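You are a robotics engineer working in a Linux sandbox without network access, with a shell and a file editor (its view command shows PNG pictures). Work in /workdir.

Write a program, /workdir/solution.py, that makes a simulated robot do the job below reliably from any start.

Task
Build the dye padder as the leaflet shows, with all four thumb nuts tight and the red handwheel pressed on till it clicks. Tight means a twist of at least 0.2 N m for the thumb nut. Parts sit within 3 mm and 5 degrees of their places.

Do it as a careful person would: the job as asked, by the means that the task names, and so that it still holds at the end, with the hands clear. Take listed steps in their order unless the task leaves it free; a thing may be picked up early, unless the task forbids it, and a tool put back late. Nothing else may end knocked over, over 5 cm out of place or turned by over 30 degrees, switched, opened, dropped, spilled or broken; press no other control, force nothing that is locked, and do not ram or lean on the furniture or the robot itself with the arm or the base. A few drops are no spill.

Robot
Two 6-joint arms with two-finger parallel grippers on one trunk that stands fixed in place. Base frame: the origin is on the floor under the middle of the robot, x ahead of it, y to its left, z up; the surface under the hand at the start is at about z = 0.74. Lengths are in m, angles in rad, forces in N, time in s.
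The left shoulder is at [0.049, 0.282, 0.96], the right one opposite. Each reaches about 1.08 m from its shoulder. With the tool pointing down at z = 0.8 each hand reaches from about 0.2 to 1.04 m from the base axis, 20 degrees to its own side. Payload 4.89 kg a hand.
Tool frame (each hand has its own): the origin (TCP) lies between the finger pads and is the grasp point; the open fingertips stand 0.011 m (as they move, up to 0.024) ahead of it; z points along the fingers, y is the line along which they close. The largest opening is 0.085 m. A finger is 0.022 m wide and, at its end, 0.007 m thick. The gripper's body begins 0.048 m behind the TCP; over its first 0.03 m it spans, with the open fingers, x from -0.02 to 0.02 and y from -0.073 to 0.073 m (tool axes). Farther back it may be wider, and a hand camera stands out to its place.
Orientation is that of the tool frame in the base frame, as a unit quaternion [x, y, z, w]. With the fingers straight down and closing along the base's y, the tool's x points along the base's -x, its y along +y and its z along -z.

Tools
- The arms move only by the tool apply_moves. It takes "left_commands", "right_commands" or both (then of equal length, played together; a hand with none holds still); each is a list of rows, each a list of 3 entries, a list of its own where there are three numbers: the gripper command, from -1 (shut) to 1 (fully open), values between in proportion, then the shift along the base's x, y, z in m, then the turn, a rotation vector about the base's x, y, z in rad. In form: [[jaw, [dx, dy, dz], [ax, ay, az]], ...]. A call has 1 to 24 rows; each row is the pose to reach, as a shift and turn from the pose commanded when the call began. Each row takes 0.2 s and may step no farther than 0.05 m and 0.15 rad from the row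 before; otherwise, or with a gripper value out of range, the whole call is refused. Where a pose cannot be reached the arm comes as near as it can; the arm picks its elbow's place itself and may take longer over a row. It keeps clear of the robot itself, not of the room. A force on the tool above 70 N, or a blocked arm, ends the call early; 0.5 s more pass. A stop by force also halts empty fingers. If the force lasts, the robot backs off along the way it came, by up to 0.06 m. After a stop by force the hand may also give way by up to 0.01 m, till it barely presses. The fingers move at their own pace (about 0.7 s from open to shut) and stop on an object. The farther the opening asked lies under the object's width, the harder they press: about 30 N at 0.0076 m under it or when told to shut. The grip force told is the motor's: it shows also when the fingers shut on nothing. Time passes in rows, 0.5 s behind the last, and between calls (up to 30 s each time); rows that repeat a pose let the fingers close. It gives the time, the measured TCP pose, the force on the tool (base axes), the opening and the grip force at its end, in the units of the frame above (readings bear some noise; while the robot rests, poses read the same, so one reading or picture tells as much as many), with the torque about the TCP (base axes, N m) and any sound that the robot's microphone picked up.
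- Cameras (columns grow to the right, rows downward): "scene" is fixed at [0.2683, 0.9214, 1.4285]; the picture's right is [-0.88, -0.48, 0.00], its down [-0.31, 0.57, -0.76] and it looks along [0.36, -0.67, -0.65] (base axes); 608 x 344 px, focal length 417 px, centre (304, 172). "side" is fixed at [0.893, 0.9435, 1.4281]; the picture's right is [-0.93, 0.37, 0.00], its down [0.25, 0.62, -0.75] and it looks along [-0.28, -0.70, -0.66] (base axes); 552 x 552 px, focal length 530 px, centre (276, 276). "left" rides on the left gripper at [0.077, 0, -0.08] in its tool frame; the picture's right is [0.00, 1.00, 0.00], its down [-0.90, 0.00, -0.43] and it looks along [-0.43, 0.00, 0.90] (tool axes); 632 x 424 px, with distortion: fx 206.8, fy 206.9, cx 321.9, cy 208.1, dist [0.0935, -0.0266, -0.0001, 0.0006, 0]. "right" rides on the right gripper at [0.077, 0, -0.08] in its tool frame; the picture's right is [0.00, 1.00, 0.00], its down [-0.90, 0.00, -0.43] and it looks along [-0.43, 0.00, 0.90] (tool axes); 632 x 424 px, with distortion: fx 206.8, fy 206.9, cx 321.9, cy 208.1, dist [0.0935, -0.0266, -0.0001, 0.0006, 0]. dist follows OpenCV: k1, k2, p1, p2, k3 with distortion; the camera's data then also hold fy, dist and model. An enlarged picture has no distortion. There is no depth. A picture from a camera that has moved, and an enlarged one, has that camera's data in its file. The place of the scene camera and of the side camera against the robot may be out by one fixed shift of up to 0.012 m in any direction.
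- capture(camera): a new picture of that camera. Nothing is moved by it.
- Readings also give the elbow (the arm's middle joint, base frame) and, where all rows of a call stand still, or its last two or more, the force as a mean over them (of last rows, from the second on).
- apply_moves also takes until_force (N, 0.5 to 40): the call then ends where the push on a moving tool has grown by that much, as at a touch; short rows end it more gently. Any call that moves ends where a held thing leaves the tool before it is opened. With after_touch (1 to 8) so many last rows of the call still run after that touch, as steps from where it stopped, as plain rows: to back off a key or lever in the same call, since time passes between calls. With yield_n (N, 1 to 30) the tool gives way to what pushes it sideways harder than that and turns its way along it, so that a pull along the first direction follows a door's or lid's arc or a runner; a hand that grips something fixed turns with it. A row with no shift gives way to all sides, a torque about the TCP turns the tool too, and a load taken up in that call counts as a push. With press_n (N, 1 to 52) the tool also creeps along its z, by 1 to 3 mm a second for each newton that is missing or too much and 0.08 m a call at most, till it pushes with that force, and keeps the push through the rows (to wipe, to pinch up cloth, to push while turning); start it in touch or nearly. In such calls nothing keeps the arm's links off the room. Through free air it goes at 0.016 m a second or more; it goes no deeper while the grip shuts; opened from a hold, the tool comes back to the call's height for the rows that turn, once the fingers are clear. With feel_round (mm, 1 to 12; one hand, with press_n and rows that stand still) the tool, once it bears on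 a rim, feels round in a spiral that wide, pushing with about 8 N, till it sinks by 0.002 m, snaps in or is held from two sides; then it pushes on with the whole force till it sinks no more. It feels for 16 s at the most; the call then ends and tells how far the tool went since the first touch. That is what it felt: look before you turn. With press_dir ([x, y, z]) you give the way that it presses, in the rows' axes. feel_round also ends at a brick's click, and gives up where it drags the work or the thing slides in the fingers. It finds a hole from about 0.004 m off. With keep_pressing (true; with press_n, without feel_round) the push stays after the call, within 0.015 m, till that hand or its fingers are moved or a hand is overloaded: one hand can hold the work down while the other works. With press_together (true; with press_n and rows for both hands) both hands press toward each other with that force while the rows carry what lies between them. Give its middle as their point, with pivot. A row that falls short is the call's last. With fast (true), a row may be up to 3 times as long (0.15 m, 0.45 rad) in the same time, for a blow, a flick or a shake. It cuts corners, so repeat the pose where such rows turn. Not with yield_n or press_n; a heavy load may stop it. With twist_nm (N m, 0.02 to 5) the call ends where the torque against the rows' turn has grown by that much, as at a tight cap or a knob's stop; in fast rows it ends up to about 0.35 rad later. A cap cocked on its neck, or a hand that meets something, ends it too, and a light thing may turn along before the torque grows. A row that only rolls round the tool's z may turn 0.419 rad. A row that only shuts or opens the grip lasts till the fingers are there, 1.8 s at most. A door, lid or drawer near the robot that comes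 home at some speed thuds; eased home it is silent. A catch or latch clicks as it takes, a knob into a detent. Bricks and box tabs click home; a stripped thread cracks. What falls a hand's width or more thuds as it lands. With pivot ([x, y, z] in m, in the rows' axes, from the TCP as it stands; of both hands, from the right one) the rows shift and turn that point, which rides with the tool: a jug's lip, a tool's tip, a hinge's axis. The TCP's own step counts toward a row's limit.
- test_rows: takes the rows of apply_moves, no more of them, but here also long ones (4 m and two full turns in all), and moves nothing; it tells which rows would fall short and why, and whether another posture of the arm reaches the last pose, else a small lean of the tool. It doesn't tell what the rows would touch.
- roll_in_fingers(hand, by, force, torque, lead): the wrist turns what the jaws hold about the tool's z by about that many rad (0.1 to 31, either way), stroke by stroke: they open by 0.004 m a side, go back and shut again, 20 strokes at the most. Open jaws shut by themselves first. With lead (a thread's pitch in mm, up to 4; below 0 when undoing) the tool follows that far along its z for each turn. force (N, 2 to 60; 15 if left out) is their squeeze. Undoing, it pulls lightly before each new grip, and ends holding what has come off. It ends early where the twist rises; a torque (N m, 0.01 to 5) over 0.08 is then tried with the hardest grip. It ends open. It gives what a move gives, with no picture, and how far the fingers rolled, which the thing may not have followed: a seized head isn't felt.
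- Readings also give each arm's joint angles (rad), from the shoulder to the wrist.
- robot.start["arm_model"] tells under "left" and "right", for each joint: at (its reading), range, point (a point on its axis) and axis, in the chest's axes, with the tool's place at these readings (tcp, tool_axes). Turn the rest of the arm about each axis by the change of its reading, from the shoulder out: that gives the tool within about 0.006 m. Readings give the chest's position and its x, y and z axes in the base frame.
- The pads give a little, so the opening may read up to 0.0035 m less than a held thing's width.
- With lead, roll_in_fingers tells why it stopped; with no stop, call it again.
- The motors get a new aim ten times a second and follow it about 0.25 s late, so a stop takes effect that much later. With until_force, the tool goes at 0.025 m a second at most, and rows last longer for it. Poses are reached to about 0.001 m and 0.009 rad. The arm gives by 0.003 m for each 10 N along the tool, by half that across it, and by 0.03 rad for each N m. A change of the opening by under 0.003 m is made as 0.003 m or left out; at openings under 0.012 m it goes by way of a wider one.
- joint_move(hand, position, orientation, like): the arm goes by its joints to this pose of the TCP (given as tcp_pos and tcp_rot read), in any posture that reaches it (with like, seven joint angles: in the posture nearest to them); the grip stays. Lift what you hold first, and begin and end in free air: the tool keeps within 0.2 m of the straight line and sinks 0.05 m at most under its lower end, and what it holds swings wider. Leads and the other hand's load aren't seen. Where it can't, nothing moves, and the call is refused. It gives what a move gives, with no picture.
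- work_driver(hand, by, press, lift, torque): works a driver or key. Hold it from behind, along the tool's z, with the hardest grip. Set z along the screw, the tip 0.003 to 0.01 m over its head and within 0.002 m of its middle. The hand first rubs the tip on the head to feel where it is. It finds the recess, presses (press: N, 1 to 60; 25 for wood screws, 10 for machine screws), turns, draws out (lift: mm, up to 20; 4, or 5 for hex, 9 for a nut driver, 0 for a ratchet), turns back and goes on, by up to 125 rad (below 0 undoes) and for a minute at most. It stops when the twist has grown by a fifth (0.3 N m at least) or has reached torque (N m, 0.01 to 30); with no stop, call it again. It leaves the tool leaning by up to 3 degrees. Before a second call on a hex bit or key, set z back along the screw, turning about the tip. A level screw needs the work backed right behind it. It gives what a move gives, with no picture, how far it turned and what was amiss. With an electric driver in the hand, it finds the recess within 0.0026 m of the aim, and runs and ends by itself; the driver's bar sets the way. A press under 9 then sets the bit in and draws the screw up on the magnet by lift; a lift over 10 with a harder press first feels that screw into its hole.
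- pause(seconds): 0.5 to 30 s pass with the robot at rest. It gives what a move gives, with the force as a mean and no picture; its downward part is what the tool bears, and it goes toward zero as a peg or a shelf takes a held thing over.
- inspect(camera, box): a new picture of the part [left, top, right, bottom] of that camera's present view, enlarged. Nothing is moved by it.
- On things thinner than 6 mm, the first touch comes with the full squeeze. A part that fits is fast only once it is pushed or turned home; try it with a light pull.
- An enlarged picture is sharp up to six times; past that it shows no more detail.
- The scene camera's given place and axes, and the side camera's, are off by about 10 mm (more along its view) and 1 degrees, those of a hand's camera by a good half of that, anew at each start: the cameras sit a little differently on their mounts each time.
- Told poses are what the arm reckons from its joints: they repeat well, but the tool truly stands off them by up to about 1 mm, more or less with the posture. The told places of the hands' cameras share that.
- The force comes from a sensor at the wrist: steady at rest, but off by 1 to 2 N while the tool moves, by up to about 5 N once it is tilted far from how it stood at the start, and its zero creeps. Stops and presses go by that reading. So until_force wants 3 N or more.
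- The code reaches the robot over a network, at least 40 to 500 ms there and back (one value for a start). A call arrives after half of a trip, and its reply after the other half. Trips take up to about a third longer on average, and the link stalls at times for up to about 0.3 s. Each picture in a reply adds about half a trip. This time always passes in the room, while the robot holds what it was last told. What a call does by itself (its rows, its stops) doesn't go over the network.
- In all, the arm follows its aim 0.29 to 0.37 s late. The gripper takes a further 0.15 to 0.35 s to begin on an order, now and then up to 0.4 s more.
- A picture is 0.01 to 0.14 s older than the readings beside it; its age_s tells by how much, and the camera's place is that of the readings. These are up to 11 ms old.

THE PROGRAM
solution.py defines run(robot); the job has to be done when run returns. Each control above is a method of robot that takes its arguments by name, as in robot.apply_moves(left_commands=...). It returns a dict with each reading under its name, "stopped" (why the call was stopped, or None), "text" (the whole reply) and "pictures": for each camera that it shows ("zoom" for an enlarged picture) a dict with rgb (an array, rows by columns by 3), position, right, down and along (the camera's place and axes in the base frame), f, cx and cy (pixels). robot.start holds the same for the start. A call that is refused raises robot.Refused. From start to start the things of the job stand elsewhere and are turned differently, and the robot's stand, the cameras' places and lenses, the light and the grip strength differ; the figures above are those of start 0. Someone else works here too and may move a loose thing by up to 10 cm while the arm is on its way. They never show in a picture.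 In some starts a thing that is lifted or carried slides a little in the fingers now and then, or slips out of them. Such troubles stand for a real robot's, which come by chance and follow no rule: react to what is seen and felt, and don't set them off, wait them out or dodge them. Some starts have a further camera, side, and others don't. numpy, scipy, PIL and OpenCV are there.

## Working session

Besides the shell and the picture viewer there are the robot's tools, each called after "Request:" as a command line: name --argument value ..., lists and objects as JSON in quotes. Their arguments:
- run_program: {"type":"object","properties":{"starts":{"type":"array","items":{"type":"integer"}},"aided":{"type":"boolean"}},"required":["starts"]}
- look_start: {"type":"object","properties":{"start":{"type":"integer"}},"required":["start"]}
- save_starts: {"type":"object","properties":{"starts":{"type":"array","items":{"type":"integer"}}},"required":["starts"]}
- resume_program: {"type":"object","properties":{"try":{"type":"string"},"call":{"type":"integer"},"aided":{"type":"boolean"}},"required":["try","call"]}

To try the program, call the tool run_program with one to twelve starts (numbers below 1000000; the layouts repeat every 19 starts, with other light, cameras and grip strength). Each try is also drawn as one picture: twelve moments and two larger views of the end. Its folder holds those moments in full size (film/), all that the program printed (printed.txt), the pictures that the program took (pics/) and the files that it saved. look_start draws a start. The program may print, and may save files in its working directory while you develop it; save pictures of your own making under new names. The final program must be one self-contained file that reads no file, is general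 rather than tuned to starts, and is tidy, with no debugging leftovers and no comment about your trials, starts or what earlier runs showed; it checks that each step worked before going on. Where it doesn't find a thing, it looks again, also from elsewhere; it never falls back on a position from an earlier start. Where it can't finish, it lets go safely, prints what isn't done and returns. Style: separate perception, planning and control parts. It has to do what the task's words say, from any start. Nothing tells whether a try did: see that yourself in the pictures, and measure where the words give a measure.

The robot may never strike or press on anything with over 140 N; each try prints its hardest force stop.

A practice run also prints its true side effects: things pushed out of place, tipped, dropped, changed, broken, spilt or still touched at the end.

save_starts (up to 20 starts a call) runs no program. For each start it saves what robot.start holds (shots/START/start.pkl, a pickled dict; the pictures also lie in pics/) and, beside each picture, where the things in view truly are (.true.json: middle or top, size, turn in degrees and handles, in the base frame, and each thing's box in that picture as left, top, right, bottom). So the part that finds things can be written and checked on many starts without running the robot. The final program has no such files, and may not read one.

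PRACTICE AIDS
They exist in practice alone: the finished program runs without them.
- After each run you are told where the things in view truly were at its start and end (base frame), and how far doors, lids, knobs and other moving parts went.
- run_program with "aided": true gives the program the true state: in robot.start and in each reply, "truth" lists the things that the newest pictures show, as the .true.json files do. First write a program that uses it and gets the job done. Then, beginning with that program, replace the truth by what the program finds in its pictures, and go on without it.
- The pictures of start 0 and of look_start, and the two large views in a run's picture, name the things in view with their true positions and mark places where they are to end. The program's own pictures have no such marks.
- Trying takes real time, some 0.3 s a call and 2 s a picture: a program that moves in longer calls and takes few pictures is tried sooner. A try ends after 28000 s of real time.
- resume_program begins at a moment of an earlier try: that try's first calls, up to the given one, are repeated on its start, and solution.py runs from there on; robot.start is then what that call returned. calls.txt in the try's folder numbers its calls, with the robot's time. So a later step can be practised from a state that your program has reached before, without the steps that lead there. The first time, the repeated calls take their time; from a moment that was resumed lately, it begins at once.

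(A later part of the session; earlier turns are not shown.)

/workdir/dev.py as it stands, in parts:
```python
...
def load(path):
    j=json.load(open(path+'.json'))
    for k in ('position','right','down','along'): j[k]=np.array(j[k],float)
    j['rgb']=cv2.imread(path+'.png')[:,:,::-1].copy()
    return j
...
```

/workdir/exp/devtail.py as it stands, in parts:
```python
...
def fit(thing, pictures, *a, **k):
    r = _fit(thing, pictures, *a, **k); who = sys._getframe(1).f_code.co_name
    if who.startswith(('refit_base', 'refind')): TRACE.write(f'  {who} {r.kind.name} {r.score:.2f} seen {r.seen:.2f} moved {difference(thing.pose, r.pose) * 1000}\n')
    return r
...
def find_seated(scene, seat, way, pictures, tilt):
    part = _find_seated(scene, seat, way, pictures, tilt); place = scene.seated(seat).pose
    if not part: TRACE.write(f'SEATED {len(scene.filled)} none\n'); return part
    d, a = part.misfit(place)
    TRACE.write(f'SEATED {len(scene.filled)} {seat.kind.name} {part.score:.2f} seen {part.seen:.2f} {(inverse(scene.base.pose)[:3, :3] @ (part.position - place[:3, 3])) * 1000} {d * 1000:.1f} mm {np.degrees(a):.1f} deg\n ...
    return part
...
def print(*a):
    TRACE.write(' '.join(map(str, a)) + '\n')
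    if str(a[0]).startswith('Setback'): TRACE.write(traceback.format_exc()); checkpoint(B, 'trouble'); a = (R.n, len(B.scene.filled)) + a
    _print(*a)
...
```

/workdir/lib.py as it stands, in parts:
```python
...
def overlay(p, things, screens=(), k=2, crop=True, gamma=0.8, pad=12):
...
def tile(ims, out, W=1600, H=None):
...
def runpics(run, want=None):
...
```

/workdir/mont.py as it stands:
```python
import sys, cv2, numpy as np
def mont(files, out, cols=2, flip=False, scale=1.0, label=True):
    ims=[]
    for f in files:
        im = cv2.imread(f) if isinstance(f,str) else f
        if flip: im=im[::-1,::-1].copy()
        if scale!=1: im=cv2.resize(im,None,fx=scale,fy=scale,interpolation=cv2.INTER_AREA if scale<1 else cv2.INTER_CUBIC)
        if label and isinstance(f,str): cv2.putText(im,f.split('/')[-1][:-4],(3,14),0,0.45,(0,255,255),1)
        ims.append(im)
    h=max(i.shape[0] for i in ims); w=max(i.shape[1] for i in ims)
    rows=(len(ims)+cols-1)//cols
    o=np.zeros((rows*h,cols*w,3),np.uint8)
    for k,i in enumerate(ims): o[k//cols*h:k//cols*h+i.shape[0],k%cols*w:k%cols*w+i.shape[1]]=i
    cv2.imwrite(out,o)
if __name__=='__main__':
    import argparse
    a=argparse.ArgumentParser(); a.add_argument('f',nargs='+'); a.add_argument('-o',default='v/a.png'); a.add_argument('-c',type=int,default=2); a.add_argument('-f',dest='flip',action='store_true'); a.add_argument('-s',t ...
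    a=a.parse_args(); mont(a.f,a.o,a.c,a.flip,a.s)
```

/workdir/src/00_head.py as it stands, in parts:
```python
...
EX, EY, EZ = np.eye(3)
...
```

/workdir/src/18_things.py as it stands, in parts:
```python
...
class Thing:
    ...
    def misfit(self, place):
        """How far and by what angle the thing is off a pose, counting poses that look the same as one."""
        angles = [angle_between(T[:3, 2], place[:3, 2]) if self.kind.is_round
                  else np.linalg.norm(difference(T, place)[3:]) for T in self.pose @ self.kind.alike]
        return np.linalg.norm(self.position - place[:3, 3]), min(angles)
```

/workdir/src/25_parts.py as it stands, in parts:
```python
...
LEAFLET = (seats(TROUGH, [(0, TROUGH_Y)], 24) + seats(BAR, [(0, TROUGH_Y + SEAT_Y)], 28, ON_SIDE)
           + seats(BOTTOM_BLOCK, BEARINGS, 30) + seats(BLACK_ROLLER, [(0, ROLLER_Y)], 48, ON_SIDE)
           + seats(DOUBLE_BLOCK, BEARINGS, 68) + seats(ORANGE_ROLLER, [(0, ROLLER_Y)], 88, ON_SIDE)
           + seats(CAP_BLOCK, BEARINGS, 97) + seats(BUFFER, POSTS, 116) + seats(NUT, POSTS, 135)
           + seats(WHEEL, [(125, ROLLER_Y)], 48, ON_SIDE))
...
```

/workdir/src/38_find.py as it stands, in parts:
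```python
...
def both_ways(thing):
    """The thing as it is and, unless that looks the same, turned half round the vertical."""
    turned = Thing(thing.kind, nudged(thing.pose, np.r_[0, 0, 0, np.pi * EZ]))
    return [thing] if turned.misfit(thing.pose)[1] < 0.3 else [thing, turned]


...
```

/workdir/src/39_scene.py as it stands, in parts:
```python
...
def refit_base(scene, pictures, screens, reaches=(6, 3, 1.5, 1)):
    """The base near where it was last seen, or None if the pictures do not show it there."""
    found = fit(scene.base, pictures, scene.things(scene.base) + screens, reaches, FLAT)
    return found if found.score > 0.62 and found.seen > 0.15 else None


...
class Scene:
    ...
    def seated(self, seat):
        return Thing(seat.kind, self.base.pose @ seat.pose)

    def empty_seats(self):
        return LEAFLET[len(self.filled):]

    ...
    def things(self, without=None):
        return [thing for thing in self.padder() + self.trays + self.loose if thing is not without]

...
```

```bash
cd /workdir && cat > t61.py <<'E'
from lib import *
ims=[]
for run,n in (('026_start303',1),('026_start299',1),('026_start299',4)):
    P=runpics(run,lambda d:'examine' in d['tags'] and d['scene']['n']==n)
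    P=P[-3:] if n==1 else P[:3]
    sc=P[0].scene; seat=LEAFLET[n]; part=find_seated(sc,seat,0*EZ,P) 
    f=fit(sc.seated(seat),P,sc.things(),(6,3,1.5,1)); print(run,f.score,f.misfit(sc.seated(seat).pose))
    for p in P: ims.append(overlay(p,[f],sc.things(),k=2))
tile(ims,'v/a.png',W=1500,H=330)
E
python t61.py
```

```text
026_start303 0.6380937837110792 (np.float64(0.003694123737665769), np.float64(0.0841613417200819))
026_start299 0.7390662020338366 (np.float64(0.0017929608901768922), np.float64(0.06954875124510083))
026_start299 0.5621901249859994 (np.float64(0.0013869502213193837), np.float64(0.008330614797078216))
```

View /workdir/v/a.png

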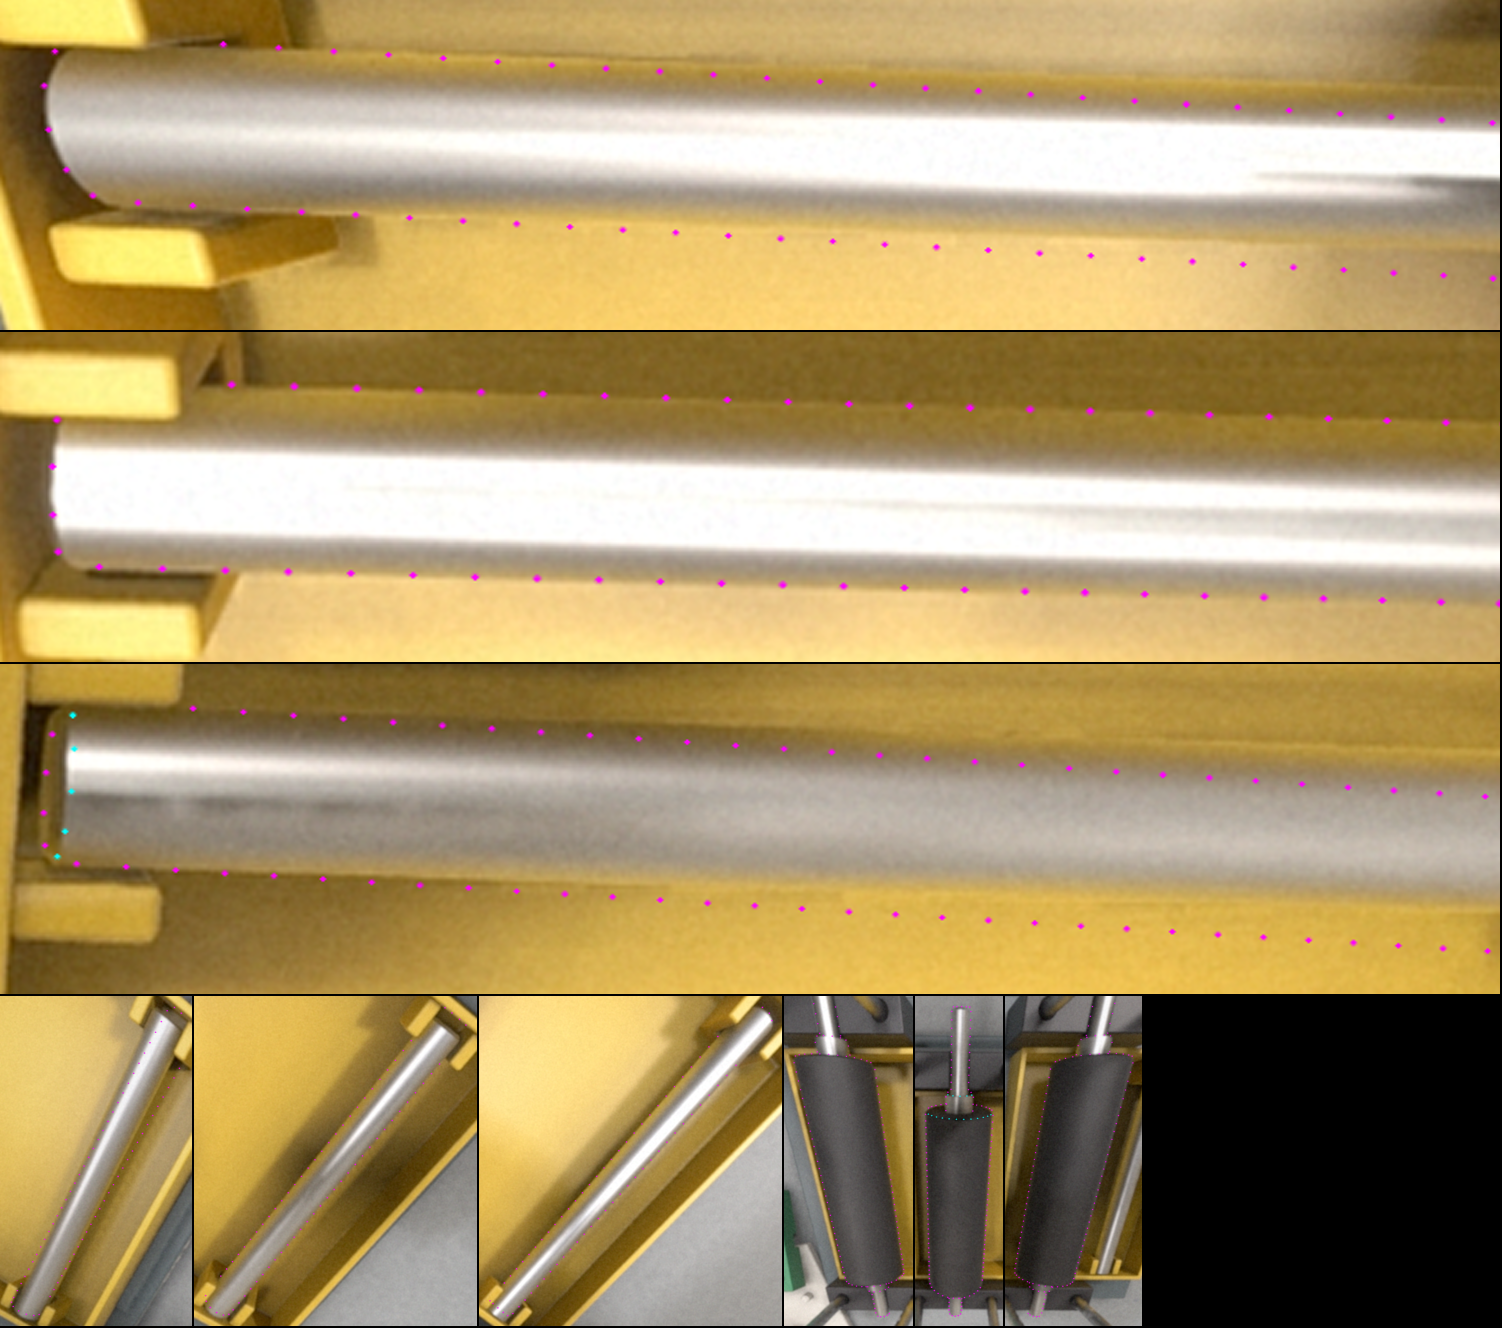

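```bash
cd /workdir && cat > t62.py <<'E'
from lib import *
import collections
SNUG=np.array([0.002,0.002,0.001,0.005,0.005,0.005])
runs=sorted(glob.glob('runs/02[26]_start*'))[int(sys.argv[1])::2]; out=[]
for run in runs:
    P=runpics(run[5:],lambda d:'examine' in d['tags'])
    groups=[]
    for p in P:
        if groups and p.call-groups[-1][-1].call<=3 and len(groups[-1])<3 and len(p.scene.filled)==len(groups[-1][0].scene.filled): groups[-1].append(p)
        else: groups.append([p])
    for G in groups:
        sc=G[0].scene; seat=sc.empty_seats()[0]
        sc.base.pose=(refit_base(sc,G,[sc.seated(seat)]) or sc.base).pose; S=sc.seated(seat)
        a=max((fit(g,G,sc.things(),(6,3,1.5,1)) for g in both_ways(S)),key=score_of)
        b=fit(S,G,sc.things(),(3,1.5,1),SNUG); c=fit(S,G,sc.things(),(2,1.5,1))
        out.append((run[5:],G[-1].call,len(sc.filled),seat.kind.name,[(f.score,f.seen,f.misfit(S.pose)[0]*1000,np.degrees(f.misfit(S.pose)[1])) for f in (a,b,c)]))
pickle.dump(out,open(f'/tmp/t62_{sys.argv[1]}.pkl','wb'))
E
(OMP_NUM_THREADS=1 python t62.py 0 & OMP_NUM_THREADS=1 python t62.py 1; wait); cat > t63.py <<'E'
import pickle, numpy as np
O=pickle.load(open('/tmp/t62_0.pkl','rb'))+pickle.load(open('/tmp/t62_1.pkl','rb'))
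f=lambda o:'%s %d n%d %s '%o[:4]+' | '.join('%.2f s%.2f %.1fmm %.1fd'%x for x in o[4])
for k in dict.fromkeys(o[3] for o in O):
    L=[o for o in O if o[3]==k]; s=np.array([o[4][0][0] for o in L]); print('==',k,len(L),np.percentile(s,[0,5,25,50]).round(2))
    for o in L:
        if k=='dip bar' or o[4][0][0]<.68 or o[4][0][3]>2.5 or o[4][0][2]>2.6: print('  ',f(o))
E
python t63.py
```

```text
== trough 24 [0.81 0.82 0.85 0.87]
== dip bar 26 [0.64 0.68 0.76 0.88]
   022_start190 197 n1 dip bar 0.73 s0.90 1.4mm 3.2d | 0.92 s0.92 1.2mm 0.2d | 0.90 s0.92 1.2mm 0.3d
   022_start192 196 n1 dip bar 0.90 s0.92 2.2mm 0.4d | 0.89 s0.91 2.2mm 0.3d | 0.68 s0.88 2.6mm 0.6d
   022_start194 217 n1 dip bar 0.80 s0.92 1.3mm 0.5d | 0.79 s0.92 0.9mm 0.3d | 0.79 s0.92 1.0mm 0.4d
   022_start200 200 n1 dip bar 0.95 s0.88 1.7mm 0.3d | 0.95 s0.87 1.7mm 0.3d | 0.95 s0.88 1.7mm 0.3d
   022_start203 197 n1 dip bar 0.94 s0.91 1.1mm 0.1d | 0.94 s0.91 1.1mm 0.1d | 0.94 s0.91 1.1mm 0.1d
   022_start206 176 n1 dip bar 0.93 s0.89 1.1mm 0.4d | 0.90 s0.89 1.2mm 0.3d | 0.92 s0.88 1.1mm 0.4d
   026_start287 200 n1 dip bar 0.71 s0.88 1.3mm 1.3d | 0.74 s0.89 0.7mm 0.3d | 0.72 s0.90 1.3mm 1.3d
   026_start290 203 n1 dip bar 0.73 s0.88 1.4mm 1.9d | 0.79 s0.91 0.6mm 0.3d | 0.78 s0.91 0.6mm 0.4d
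   026_start292 204 n1 dip bar 0.92 s0.92 3.5mm 0.3d | 0.90 s0.92 2.6mm 0.3d | 0.90 s0.91 2.7mm 0.5d
   026_start292 234 n1 dip bar 0.75 s0.90 1.6mm 3.4d | 0.88 s0.91 1.0mm 0.2d | 0.88 s0.92 1.1mm 0.3d
   026_start294 198 n1 dip bar 0.92 s0.89 1.8mm 0.6d | 0.91 s0.91 1.5mm 0.5d | 0.91 s0.91 1.5mm 0.6d
   026_start297 221 n1 dip bar 0.93 s0.89 1.8mm 0.1d | 0.92 s0.90 1.7mm 0.0d | 0.93 s0.89 1.8mm 0.1d
   026_start300 199 n1 dip bar 0.78 s0.88 0.4mm 0.6d | 0.79 s0.89 0.4mm 0.4d | 0.78 s0.88 0.4mm 0.6d
   022_start191 208 n1 dip bar 0.89 s0.92 0.9mm 0.4d | 0.90 s0.92 1.2mm 0.3d | 0.89 s0.92 1.0mm 0.3d
   022_start193 196 n1 dip bar 0.94 s0.91 1.3mm 0.3d | 0.93 s0.91 1.0mm 0.2d | 0.94 s0.91 1.4mm 0.3d
   022_start197 197 n1 dip bar 0.67 s0.90 1.8mm 3.1d | 0.93 s0.92 1.2mm 0.5d | 0.92 s0.92 1.2mm 0.5d
   022_start201 218 n1 dip bar 0.92 s0.91 1.3mm 0.2d | 0.93 s0.91 1.1mm 0.2d | 0.93 s0.91 1.1mm 0.3d
   022_start205 198 n1 dip bar 0.94 s0.91 0.9mm 0.3d | 0.95 s0.92 0.8mm 0.3d | 0.95 s0.92 0.8mm 0.4d
   022_start207 204 n1 dip bar 0.82 s0.88 1.5mm 0.3d | 0.81 s0.88 1.4mm 0.3d | 0.82 s0.88 1.3mm 0.5d
   026_start289 217 n1 dip bar 0.86 s0.90 2.2mm 0.7d | 0.82 s0.90 1.4mm 0.3d | 0.83 s0.90 1.1mm 0.6d
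   026_start291 210 n1 dip bar 0.94 s0.92 0.7mm 0.2d | 0.94 s0.92 0.7mm 0.1d | 0.94 s0.92 0.7mm 0.2d
   026_start293 196 n1 dip bar 0.86 s0.91 1.6mm 0.5d | 0.85 s0.91 1.2mm 0.1d | 0.85 s0.91 1.2mm 0.1d
   026_start295 207 n1 dip bar 0.94 s0.90 1.1mm 0.5d | 0.94 s0.91 1.1mm 0.5d | 0.94 s0.90 1.1mm 0.5d
   026_start299 298 n1 dip bar 0.83 s0.91 2.7mm 0.4d | 0.81 s0.92 2.3mm 0.4d | 0.74 s0.90 1.7mm 0.7d
   026_start299 330 n1 dip bar 0.74 s0.89 1.8mm 4.0d | 0.92 s0.91 2.5mm 0.1d | 0.88 s0.92 1.8mm 0.2d
   026_start303 196 n1 dip bar 0.64 s0.86 3.7mm 4.8d | 0.85 s0.93 1.7mm 0.2d | 0.84 s0.93 1.8mm 0.3d
== bottom block 56 [0.18 0.19 0.82 0.84]
   026_start294 319 n2 bottom block 0.21 s0.71 3.9mm 2.0d | 0.15 s0.70 2.1mm 0.2d | 0.21 s0.72 4.7mm 1.6d
   026_start294 325 n2 bottom block 0.19 s0.67 16.6mm 24.9d | 0.12 s0.74 0.8mm 0.0d | 0.13 s0.73 0.7mm 1.5d
   026_start294 418 n2 bottom block 0.25 s0.60 8.1mm 15.0d | 0.17 s0.79 0.6mm 0.1d | 0.18 s0.80 1.1mm 1.8d
   026_start294 424 n2 bottom block 0.19 s0.65 10.7mm 12.5d | 0.16 s0.74 1.6mm 0.1d | 0.16 s0.74 1.1mm 1.7d
   026_start294 524 n2 bottom block 0.21 s0.60 6.5mm 7.6d | 0.17 s0.79 0.2mm 0.0d | 0.16 s0.80 0.7mm 1.4d
   026_start294 530 n2 bottom block 0.19 s0.59 13.7mm 15.3d | 0.14 s0.75 0.4mm 0.0d | 0.15 s0.74 1.0mm 2.0d
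   026_start291 347 n3 bottom block 0.18 s0.72 2.7mm 3.5d | 0.17 s0.73 1.2mm 0.0d | 0.17 s0.72 1.0mm 1.3d
   026_start291 353 n3 bottom block 0.36 s0.78 6.9mm 25.2d | 0.22 s0.68 1.3mm 0.0d | 0.23 s0.69 1.6mm 5.6d
== black roller 26 [0.56 0.6  0.67 0.72]
   022_start200 316 n4 black roller 0.64 s0.97 0.5mm 0.4d | 0.66 s0.97 0.5mm 0.2d | 0.64 s0.97 0.6mm 0.5d
   026_start292 332 n4 black roller 0.63 s0.91 0.4mm 0.8d | 0.66 s0.93 0.6mm 0.1d | 0.66 s0.93 0.6mm 0.2d
   026_start294 630 n4 black roller 0.68 s0.92 0.8mm 0.3d | 0.67 s0.92 0.8mm 0.3d | 0.68 s0.92 0.8mm 0.3d
   022_start201 312 n4 black roller 0.63 s0.96 0.9mm 0.5d | 0.63 s0.96 0.8mm 0.3d | 0.63 s0.96 0.9mm 0.5d
   026_start289 311 n4 black roller 0.66 s0.96 0.4mm 0.7d | 0.64 s0.96 0.2mm 0.4d | 0.67 s0.96 0.4mm 0.7d
   026_start299 424 n4 black roller 0.56 s0.98 1.4mm 0.5d | 0.56 s0.99 1.3mm 0.3d | 0.56 s0.98 1.4mm 0.5d
   026_start299 430 n4 black roller 0.58 s0.98 1.5mm 0.6d | 0.59 s1.00 1.5mm 0.2d | 0.59 s0.98 1.6mm 0.6d
   026_start303 291 n4 black roller 0.67 s0.95 1.1mm 0.8d | 0.66 s0.95 1.2mm 0.6d | 0.66 s0.95 1.1mm 0.8d
== double block 52 [0.14 0.16 0.81 0.83]
   026_start289 455 n5 double block 0.15 s0.84 2.9mm 2.5d | 0.13 s0.84 0.9mm 0.0d | 0.15 s0.85 2.0mm 1.3d
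   026_start289 461 n5 double block 0.14 s0.86 1.5mm 0.8d | 0.14 s0.85 0.7mm 0.0d | 0.15 s0.85 1.6mm 0.8d
   026_start293 626 n6 double block 0.15 s0.84 0.7mm 1.8d | 0.12 s0.84 0.8mm 0.0d | 0.15 s0.84 0.8mm 2.1d
   026_start293 632 n6 double block 0.16 s0.84 1.8mm 1.0d | 0.15 s0.85 1.0mm 0.1d | 0.16 s0.85 1.8mm 1.0d
== orange roller 24 [0.81 0.81 0.85 0.86]
== cap block 49 [0.74 0.78 0.81 0.84]
   022_start200 488 n9 cap block 0.92 s0.85 5.0mm 3.1d | 0.78 s0.85 4.2mm 0.5d | 0.91 s0.85 5.0mm 3.2d
== spring buffer 108 [0.28 0.41 0.87 0.89]
   022_start200 658 n13 spring buffer 0.41 s1.00 15.7mm 16.5d | 0.17 s0.84 0.7mm 0.0d | 0.21 s0.84 0.7mm 6.9d
   022_start200 664 n13 spring buffer 0.42 s1.00 15.1mm 12.0d | 0.21 s0.84 1.9mm 0.0d | 0.23 s0.83 1.3mm 4.1d
   022_start200 750 n13 spring buffer 0.39 s1.00 14.4mm 14.2d | 0.20 s0.83 1.3mm 0.0d | 0.21 s0.84 0.3mm 4.2d
   022_start200 756 n13 spring buffer 0.41 s0.99 14.0mm 14.6d | 0.20 s0.85 0.2mm 0.0d | 0.21 s0.84 1.0mm 3.8d
   022_start200 842 n13 spring buffer 0.40 s0.97 13.4mm 13.7d | 0.20 s0.84 1.5mm 0.0d | 0.21 s0.84 0.5mm 5.6d
   022_start200 848 n13 spring buffer 0.41 s0.99 13.9mm 14.5d | 0.21 s0.84 1.8mm 0.0d | 0.22 s0.84 0.2mm 4.9d
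   022_start200 934 n13 spring buffer 0.39 s0.99 14.0mm 13.1d | 0.20 s0.84 1.2mm 0.0d | 0.20 s0.84 0.2mm 3.9d
   022_start200 940 n13 spring buffer 0.42 s0.99 14.3mm 15.9d | 0.20 s0.84 1.4mm 0.0d | 0.22 s0.84 0.1mm 3.6d
   022_start200 1026 n13 spring buffer 0.40 s1.00 14.2mm 13.5d | 0.19 s0.84 1.4mm 0.0d | 0.20 s0.83 0.6mm 5.6d
   022_start200 1032 n13 spring buffer 0.43 s1.00 14.3mm 16.5d | 0.20 s0.85 0.5mm 0.0d | 0.23 s0.83 0.8mm 3.8d
   022_start206 514 n12 spring buffer 0.90 s0.84 2.9mm 0.3d | 0.90 s0.84 2.6mm 0.0d | 0.90 s0.84 2.9mm 0.3d
   026_start290 604 n13 spring buffer 0.91 s0.85 4.0mm 0.5d | 0.91 s0.85 3.7mm 0.1d | 0.91 s0.85 4.0mm 0.4d
   026_start290 616 n13 spring buffer 0.92 s0.85 3.6mm 0.6d | 0.90 s0.84 3.2mm 0.1d | 0.92 s0.85 3.6mm 0.6d
   026_start297 547 n11 spring buffer 0.90 s0.85 2.7mm 0.5d | 0.89 s0.85 2.4mm 0.1d | 0.90 s0.85 2.7mm 0.5d
   022_start205 650 n13 spring buffer 0.90 s0.84 2.7mm 0.4d | 0.90 s0.84 2.7mm 0.1d | 0.90 s0.84 2.7mm 0.4d
   022_start205 662 n13 spring buffer 0.90 s0.84 2.8mm 0.4d | 0.89 s0.84 2.7mm 0.1d | 0.90 s0.84 2.8mm 0.4d
   026_start303 617 n12 spring buffer 0.28 s0.93 11.2mm 2.3d | 0.14 s0.86 0.3mm 0.0d | 0.15 s0.85 1.7mm 6.4d
   026_start303 623 n12 spring buffer 0.32 s0.89 9.7mm 9.6d | 0.15 s0.83 1.2mm 0.0d | 0.18 s0.86 2.9mm 8.6d
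== thumb nut 90 [0.35 0.77 0.82 0.83]
   022_start203 656 n15 thumb nut 0.84 s1.00 2.7mm 1.5d | 0.84 s1.00 2.5mm 0.0d | 0.85 s1.00 2.7mm 1.4d
   022_start193 859 n14 thumb nut 0.35 s0.89 6.1mm 8.6d | 0.32 s1.00 0.5mm 0.0d | 0.32 s1.00 0.6mm 7.0d
   022_start193 865 n14 thumb nut 0.36 s0.87 8.8mm 11.4d | 0.31 s1.00 0.7mm 0.0d | 0.33 s1.00 1.3mm 6.1d
   022_start205 846 n16 thumb nut 0.83 s1.00 8.8mm 1.0d | 0.36 s1.00 1.6mm 0.0d | 0.40 s1.00 3.7mm 11.5d
   022_start205 932 n16 thumb nut 0.83 s1.00 8.4mm 0.9d | 0.36 s1.00 1.7mm 0.0d | 0.40 s1.00 3.7mm 7.5d
   022_start205 1018 n16 thumb nut 0.41 s1.00 5.2mm 17.7d | 0.35 s1.00 2.4mm 0.0d | 0.36 s1.00 1.4mm 19.9d
   022_start205 1024 n16 thumb nut 0.82 s1.00 8.8mm 0.3d | 0.35 s1.00 2.1mm 0.0d | 0.35 s1.00 1.9mm 20.8d
   026_start299 905 n16 thumb nut 0.80 s1.00 2.7mm 2.3d | 0.79 s1.00 2.5mm 0.0d | 0.81 s1.00 2.7mm 2.4d
== handwheel 30 [0.07 0.09 0.09 0.67]
   022_start192 959 n18 handwheel 0.11 s0.97 1.6mm 3.1d | 0.10 s0.97 0.6mm 0.0d | 0.10 s0.96 0.6mm 0.9d
   022_start192 963 n18 handwheel 0.09 s0.79 4.5mm 5.1d | 0.06 s0.84 0.5mm 0.0d | 0.07 s0.83 2.4mm 0.4d
   026_start287 836 n18 handwheel 0.77 s1.00 4.2mm 1.8d | 0.75 s1.00 0.7mm 0.1d | 0.76 s1.00 4.2mm 1.8d
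   026_start292 979 n18 handwheel 0.08 s0.43 7.3mm 0.3d | 0.04 s0.46 0.4mm 0.0d | 0.04 s0.45 0.6mm 1.8d
   026_start292 985 n18 handwheel 0.07 s0.40 3.4mm 12.0d | 0.05 s0.42 1.6mm 0.0d | 0.06 s0.41 2.6mm 2.5d
   026_start294 1206 n18 handwheel 0.65 s0.97 3.2mm 1.9d | 0.57 s0.97 2.6mm 0.4d | 0.65 s0.97 3.2mm 1.9d
   026_start300 787 n18 handwheel 0.74 s1.00 2.9mm 1.8d | 0.68 s1.00 0.5mm 0.1d | 0.74 s1.00 3.0mm 1.8d
   022_start191 865 n18 handwheel 0.63 s0.32 1.3mm 1.1d | 0.54 s0.30 1.8mm 0.0d | 0.70 s0.28 1.9mm 1.8d
   026_start295 944 n18 handwheel 0.09 s0.94 8.6mm 4.2d | 0.07 s0.98 0.3mm 0.0d | 0.07 s0.98 0.9mm 0.9d
   026_start295 948 n18 handwheel 0.09 s1.00 3.7mm 2.3d | 0.09 s1.00 0.5mm 0.0d | 0.10 s1.00 1.2mm 0.5d
   026_start295 1058 n18 handwheel 0.09 s0.94 8.6mm 3.1d | 0.07 s0.98 0.3mm 0.0d | 0.07 s0.98 1.1mm 0.2d
   026_start295 1062 n18 handwheel 0.09 s1.00 3.5mm 0.3d | 0.09 s1.00 0.2mm 0.0d | 0.10 s1.00 1.5mm 2.3d
   026_start295 1172 n18 handwheel 0.09 s0.95 7.7mm 4.9d | 0.07 s0.98 0.3mm 0.0d | 0.08 s0.99 1.2mm 1.3d
   026_start295 1176 n18 handwheel 0.10 s1.00 2.3mm 2.4d | 0.10 s1.00 0.4mm 0.0d | 0.09 s1.00 1.0mm 1.5d
   026_start295 1286 n18 handwheel 0.09 s0.96 8.0mm 3.7d | 0.07 s0.98 0.6mm 0.0d | 0.07 s0.98 1.0mm 1.2d
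   026_start295 1290 n18 handwheel 0.09 s1.00 5.4mm 2.3d | 0.10 s1.00 0.3mm 0.0d | 0.10 s1.00 0.8mm 1.1d
   026_start295 1398 n18 handwheel 0.09 s1.00 2.1mm 4.1d | 0.09 s1.00 0.3mm 0.0d | 0.09 s1.00 1.8mm 0.6d
```

```bash
cd /workdir && ls && wc -l src/* && cat build.py && cat exp/m1.py
```

```text
build.py
cal006.pkl
cal007.pkl
cal008.pkl
cal009.pkl
dev.py
e1.py
e10.py
e11.py
e12.py
e13.py
e14.py
e15.py
e2.py
e3.py
e4.py
e5.py
e6.py
e7.py
e8.py
e9.py
ed.py
exp
f.sh
heights.pkl
lib.py
mont.py
old
pics
runs
sets.pkl
shots
solution.py
src
start0
t10.py
t11.py
t12.py
t13.py
t14.py
t15.py
t16.py
t17.py
t18.py
t19.py
t2.py
t20.py
t21.py
t22.py
t23.py
t24.py
t25.py
t26.py
t27.py
t28.py
t29.py
t3.py
t30.py
t31.py
t32.py
t33.py
t34.py
t35.py
t36.py
t40.py
t41.py
t42.py
t50.py
t51.py
t52.py
t53.py
t54.py
t55.py
t56.py
t57.py
t58.py
t59.py
t60.py
t61.py
t62.py
t63.py
t7.py
t8.py
t9.py
tr.sh
v
   34 src/00_head.py
   93 src/10_geometry.py
  108 src/15_shapes.py
   63 src/18_things.py
   64 src/20_robot.py
   86 src/25_parts.py
  104 src/30_pictures.py
  101 src/35_fit.py
  301 src/38_find.py
  130 src/39_scene.py
   96 src/40_paths.py
  160 src/42_grasps.py
   72 src/44_drag.py
  120 src/50_hand.py
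  471 src/60_job.py
 2003 total
import glob, sys
s=''.join(open(f).read() for f in sorted(glob.glob('/workdir/src/[0-9]*.py')))
if len(sys.argv)>1:
    a=sys.argv[2:]
    s+=open('/workdir/exp/devtail.py').read()+'RESUME = %r\n'%['/workdir/runs/%s/ck%s.pkl'%(r,n) for r,n in zip(a[::2],a[1::2])]+open('/workdir/exp/%s.py'%sys.argv[1]).read()
open('/workdir/solution.py','w').write(s); compile(s,'solution.py','exec')
def check_nuts(b):
    out = []
    for seat in LEAFLET[14:18]:
        way = 0.045 * EZ; hand = b.reach_over(seat, NUT_OPENING, way[2] + NUT_TO_TCP); hand.move(shifted(hand.tool, -way)); hand.close(0)
        t0 = hand.tool = hand.reading; m0 = R.last[hand.name + '_moment'][2]
        stopped = hand.play([nudged(t0, np.r_[0, 0, 0, -0.015 * k * EZ]) for k in range(1, 17)], twist_nm=0.24)
        out.append('%.3f rad %.2f Nm%s' % (-difference(t0, hand.reading)[5], R.last[hand.name + '_moment'][2] - m0, '' if stopped else ' NOSTOP'))
        b.let_go(hand, way)
    print('NUTS', '; '.join(out)); b.withdraw()
def main(b):
    if not b.build() and CHECK: check_nuts(b)
CHECK = True
```

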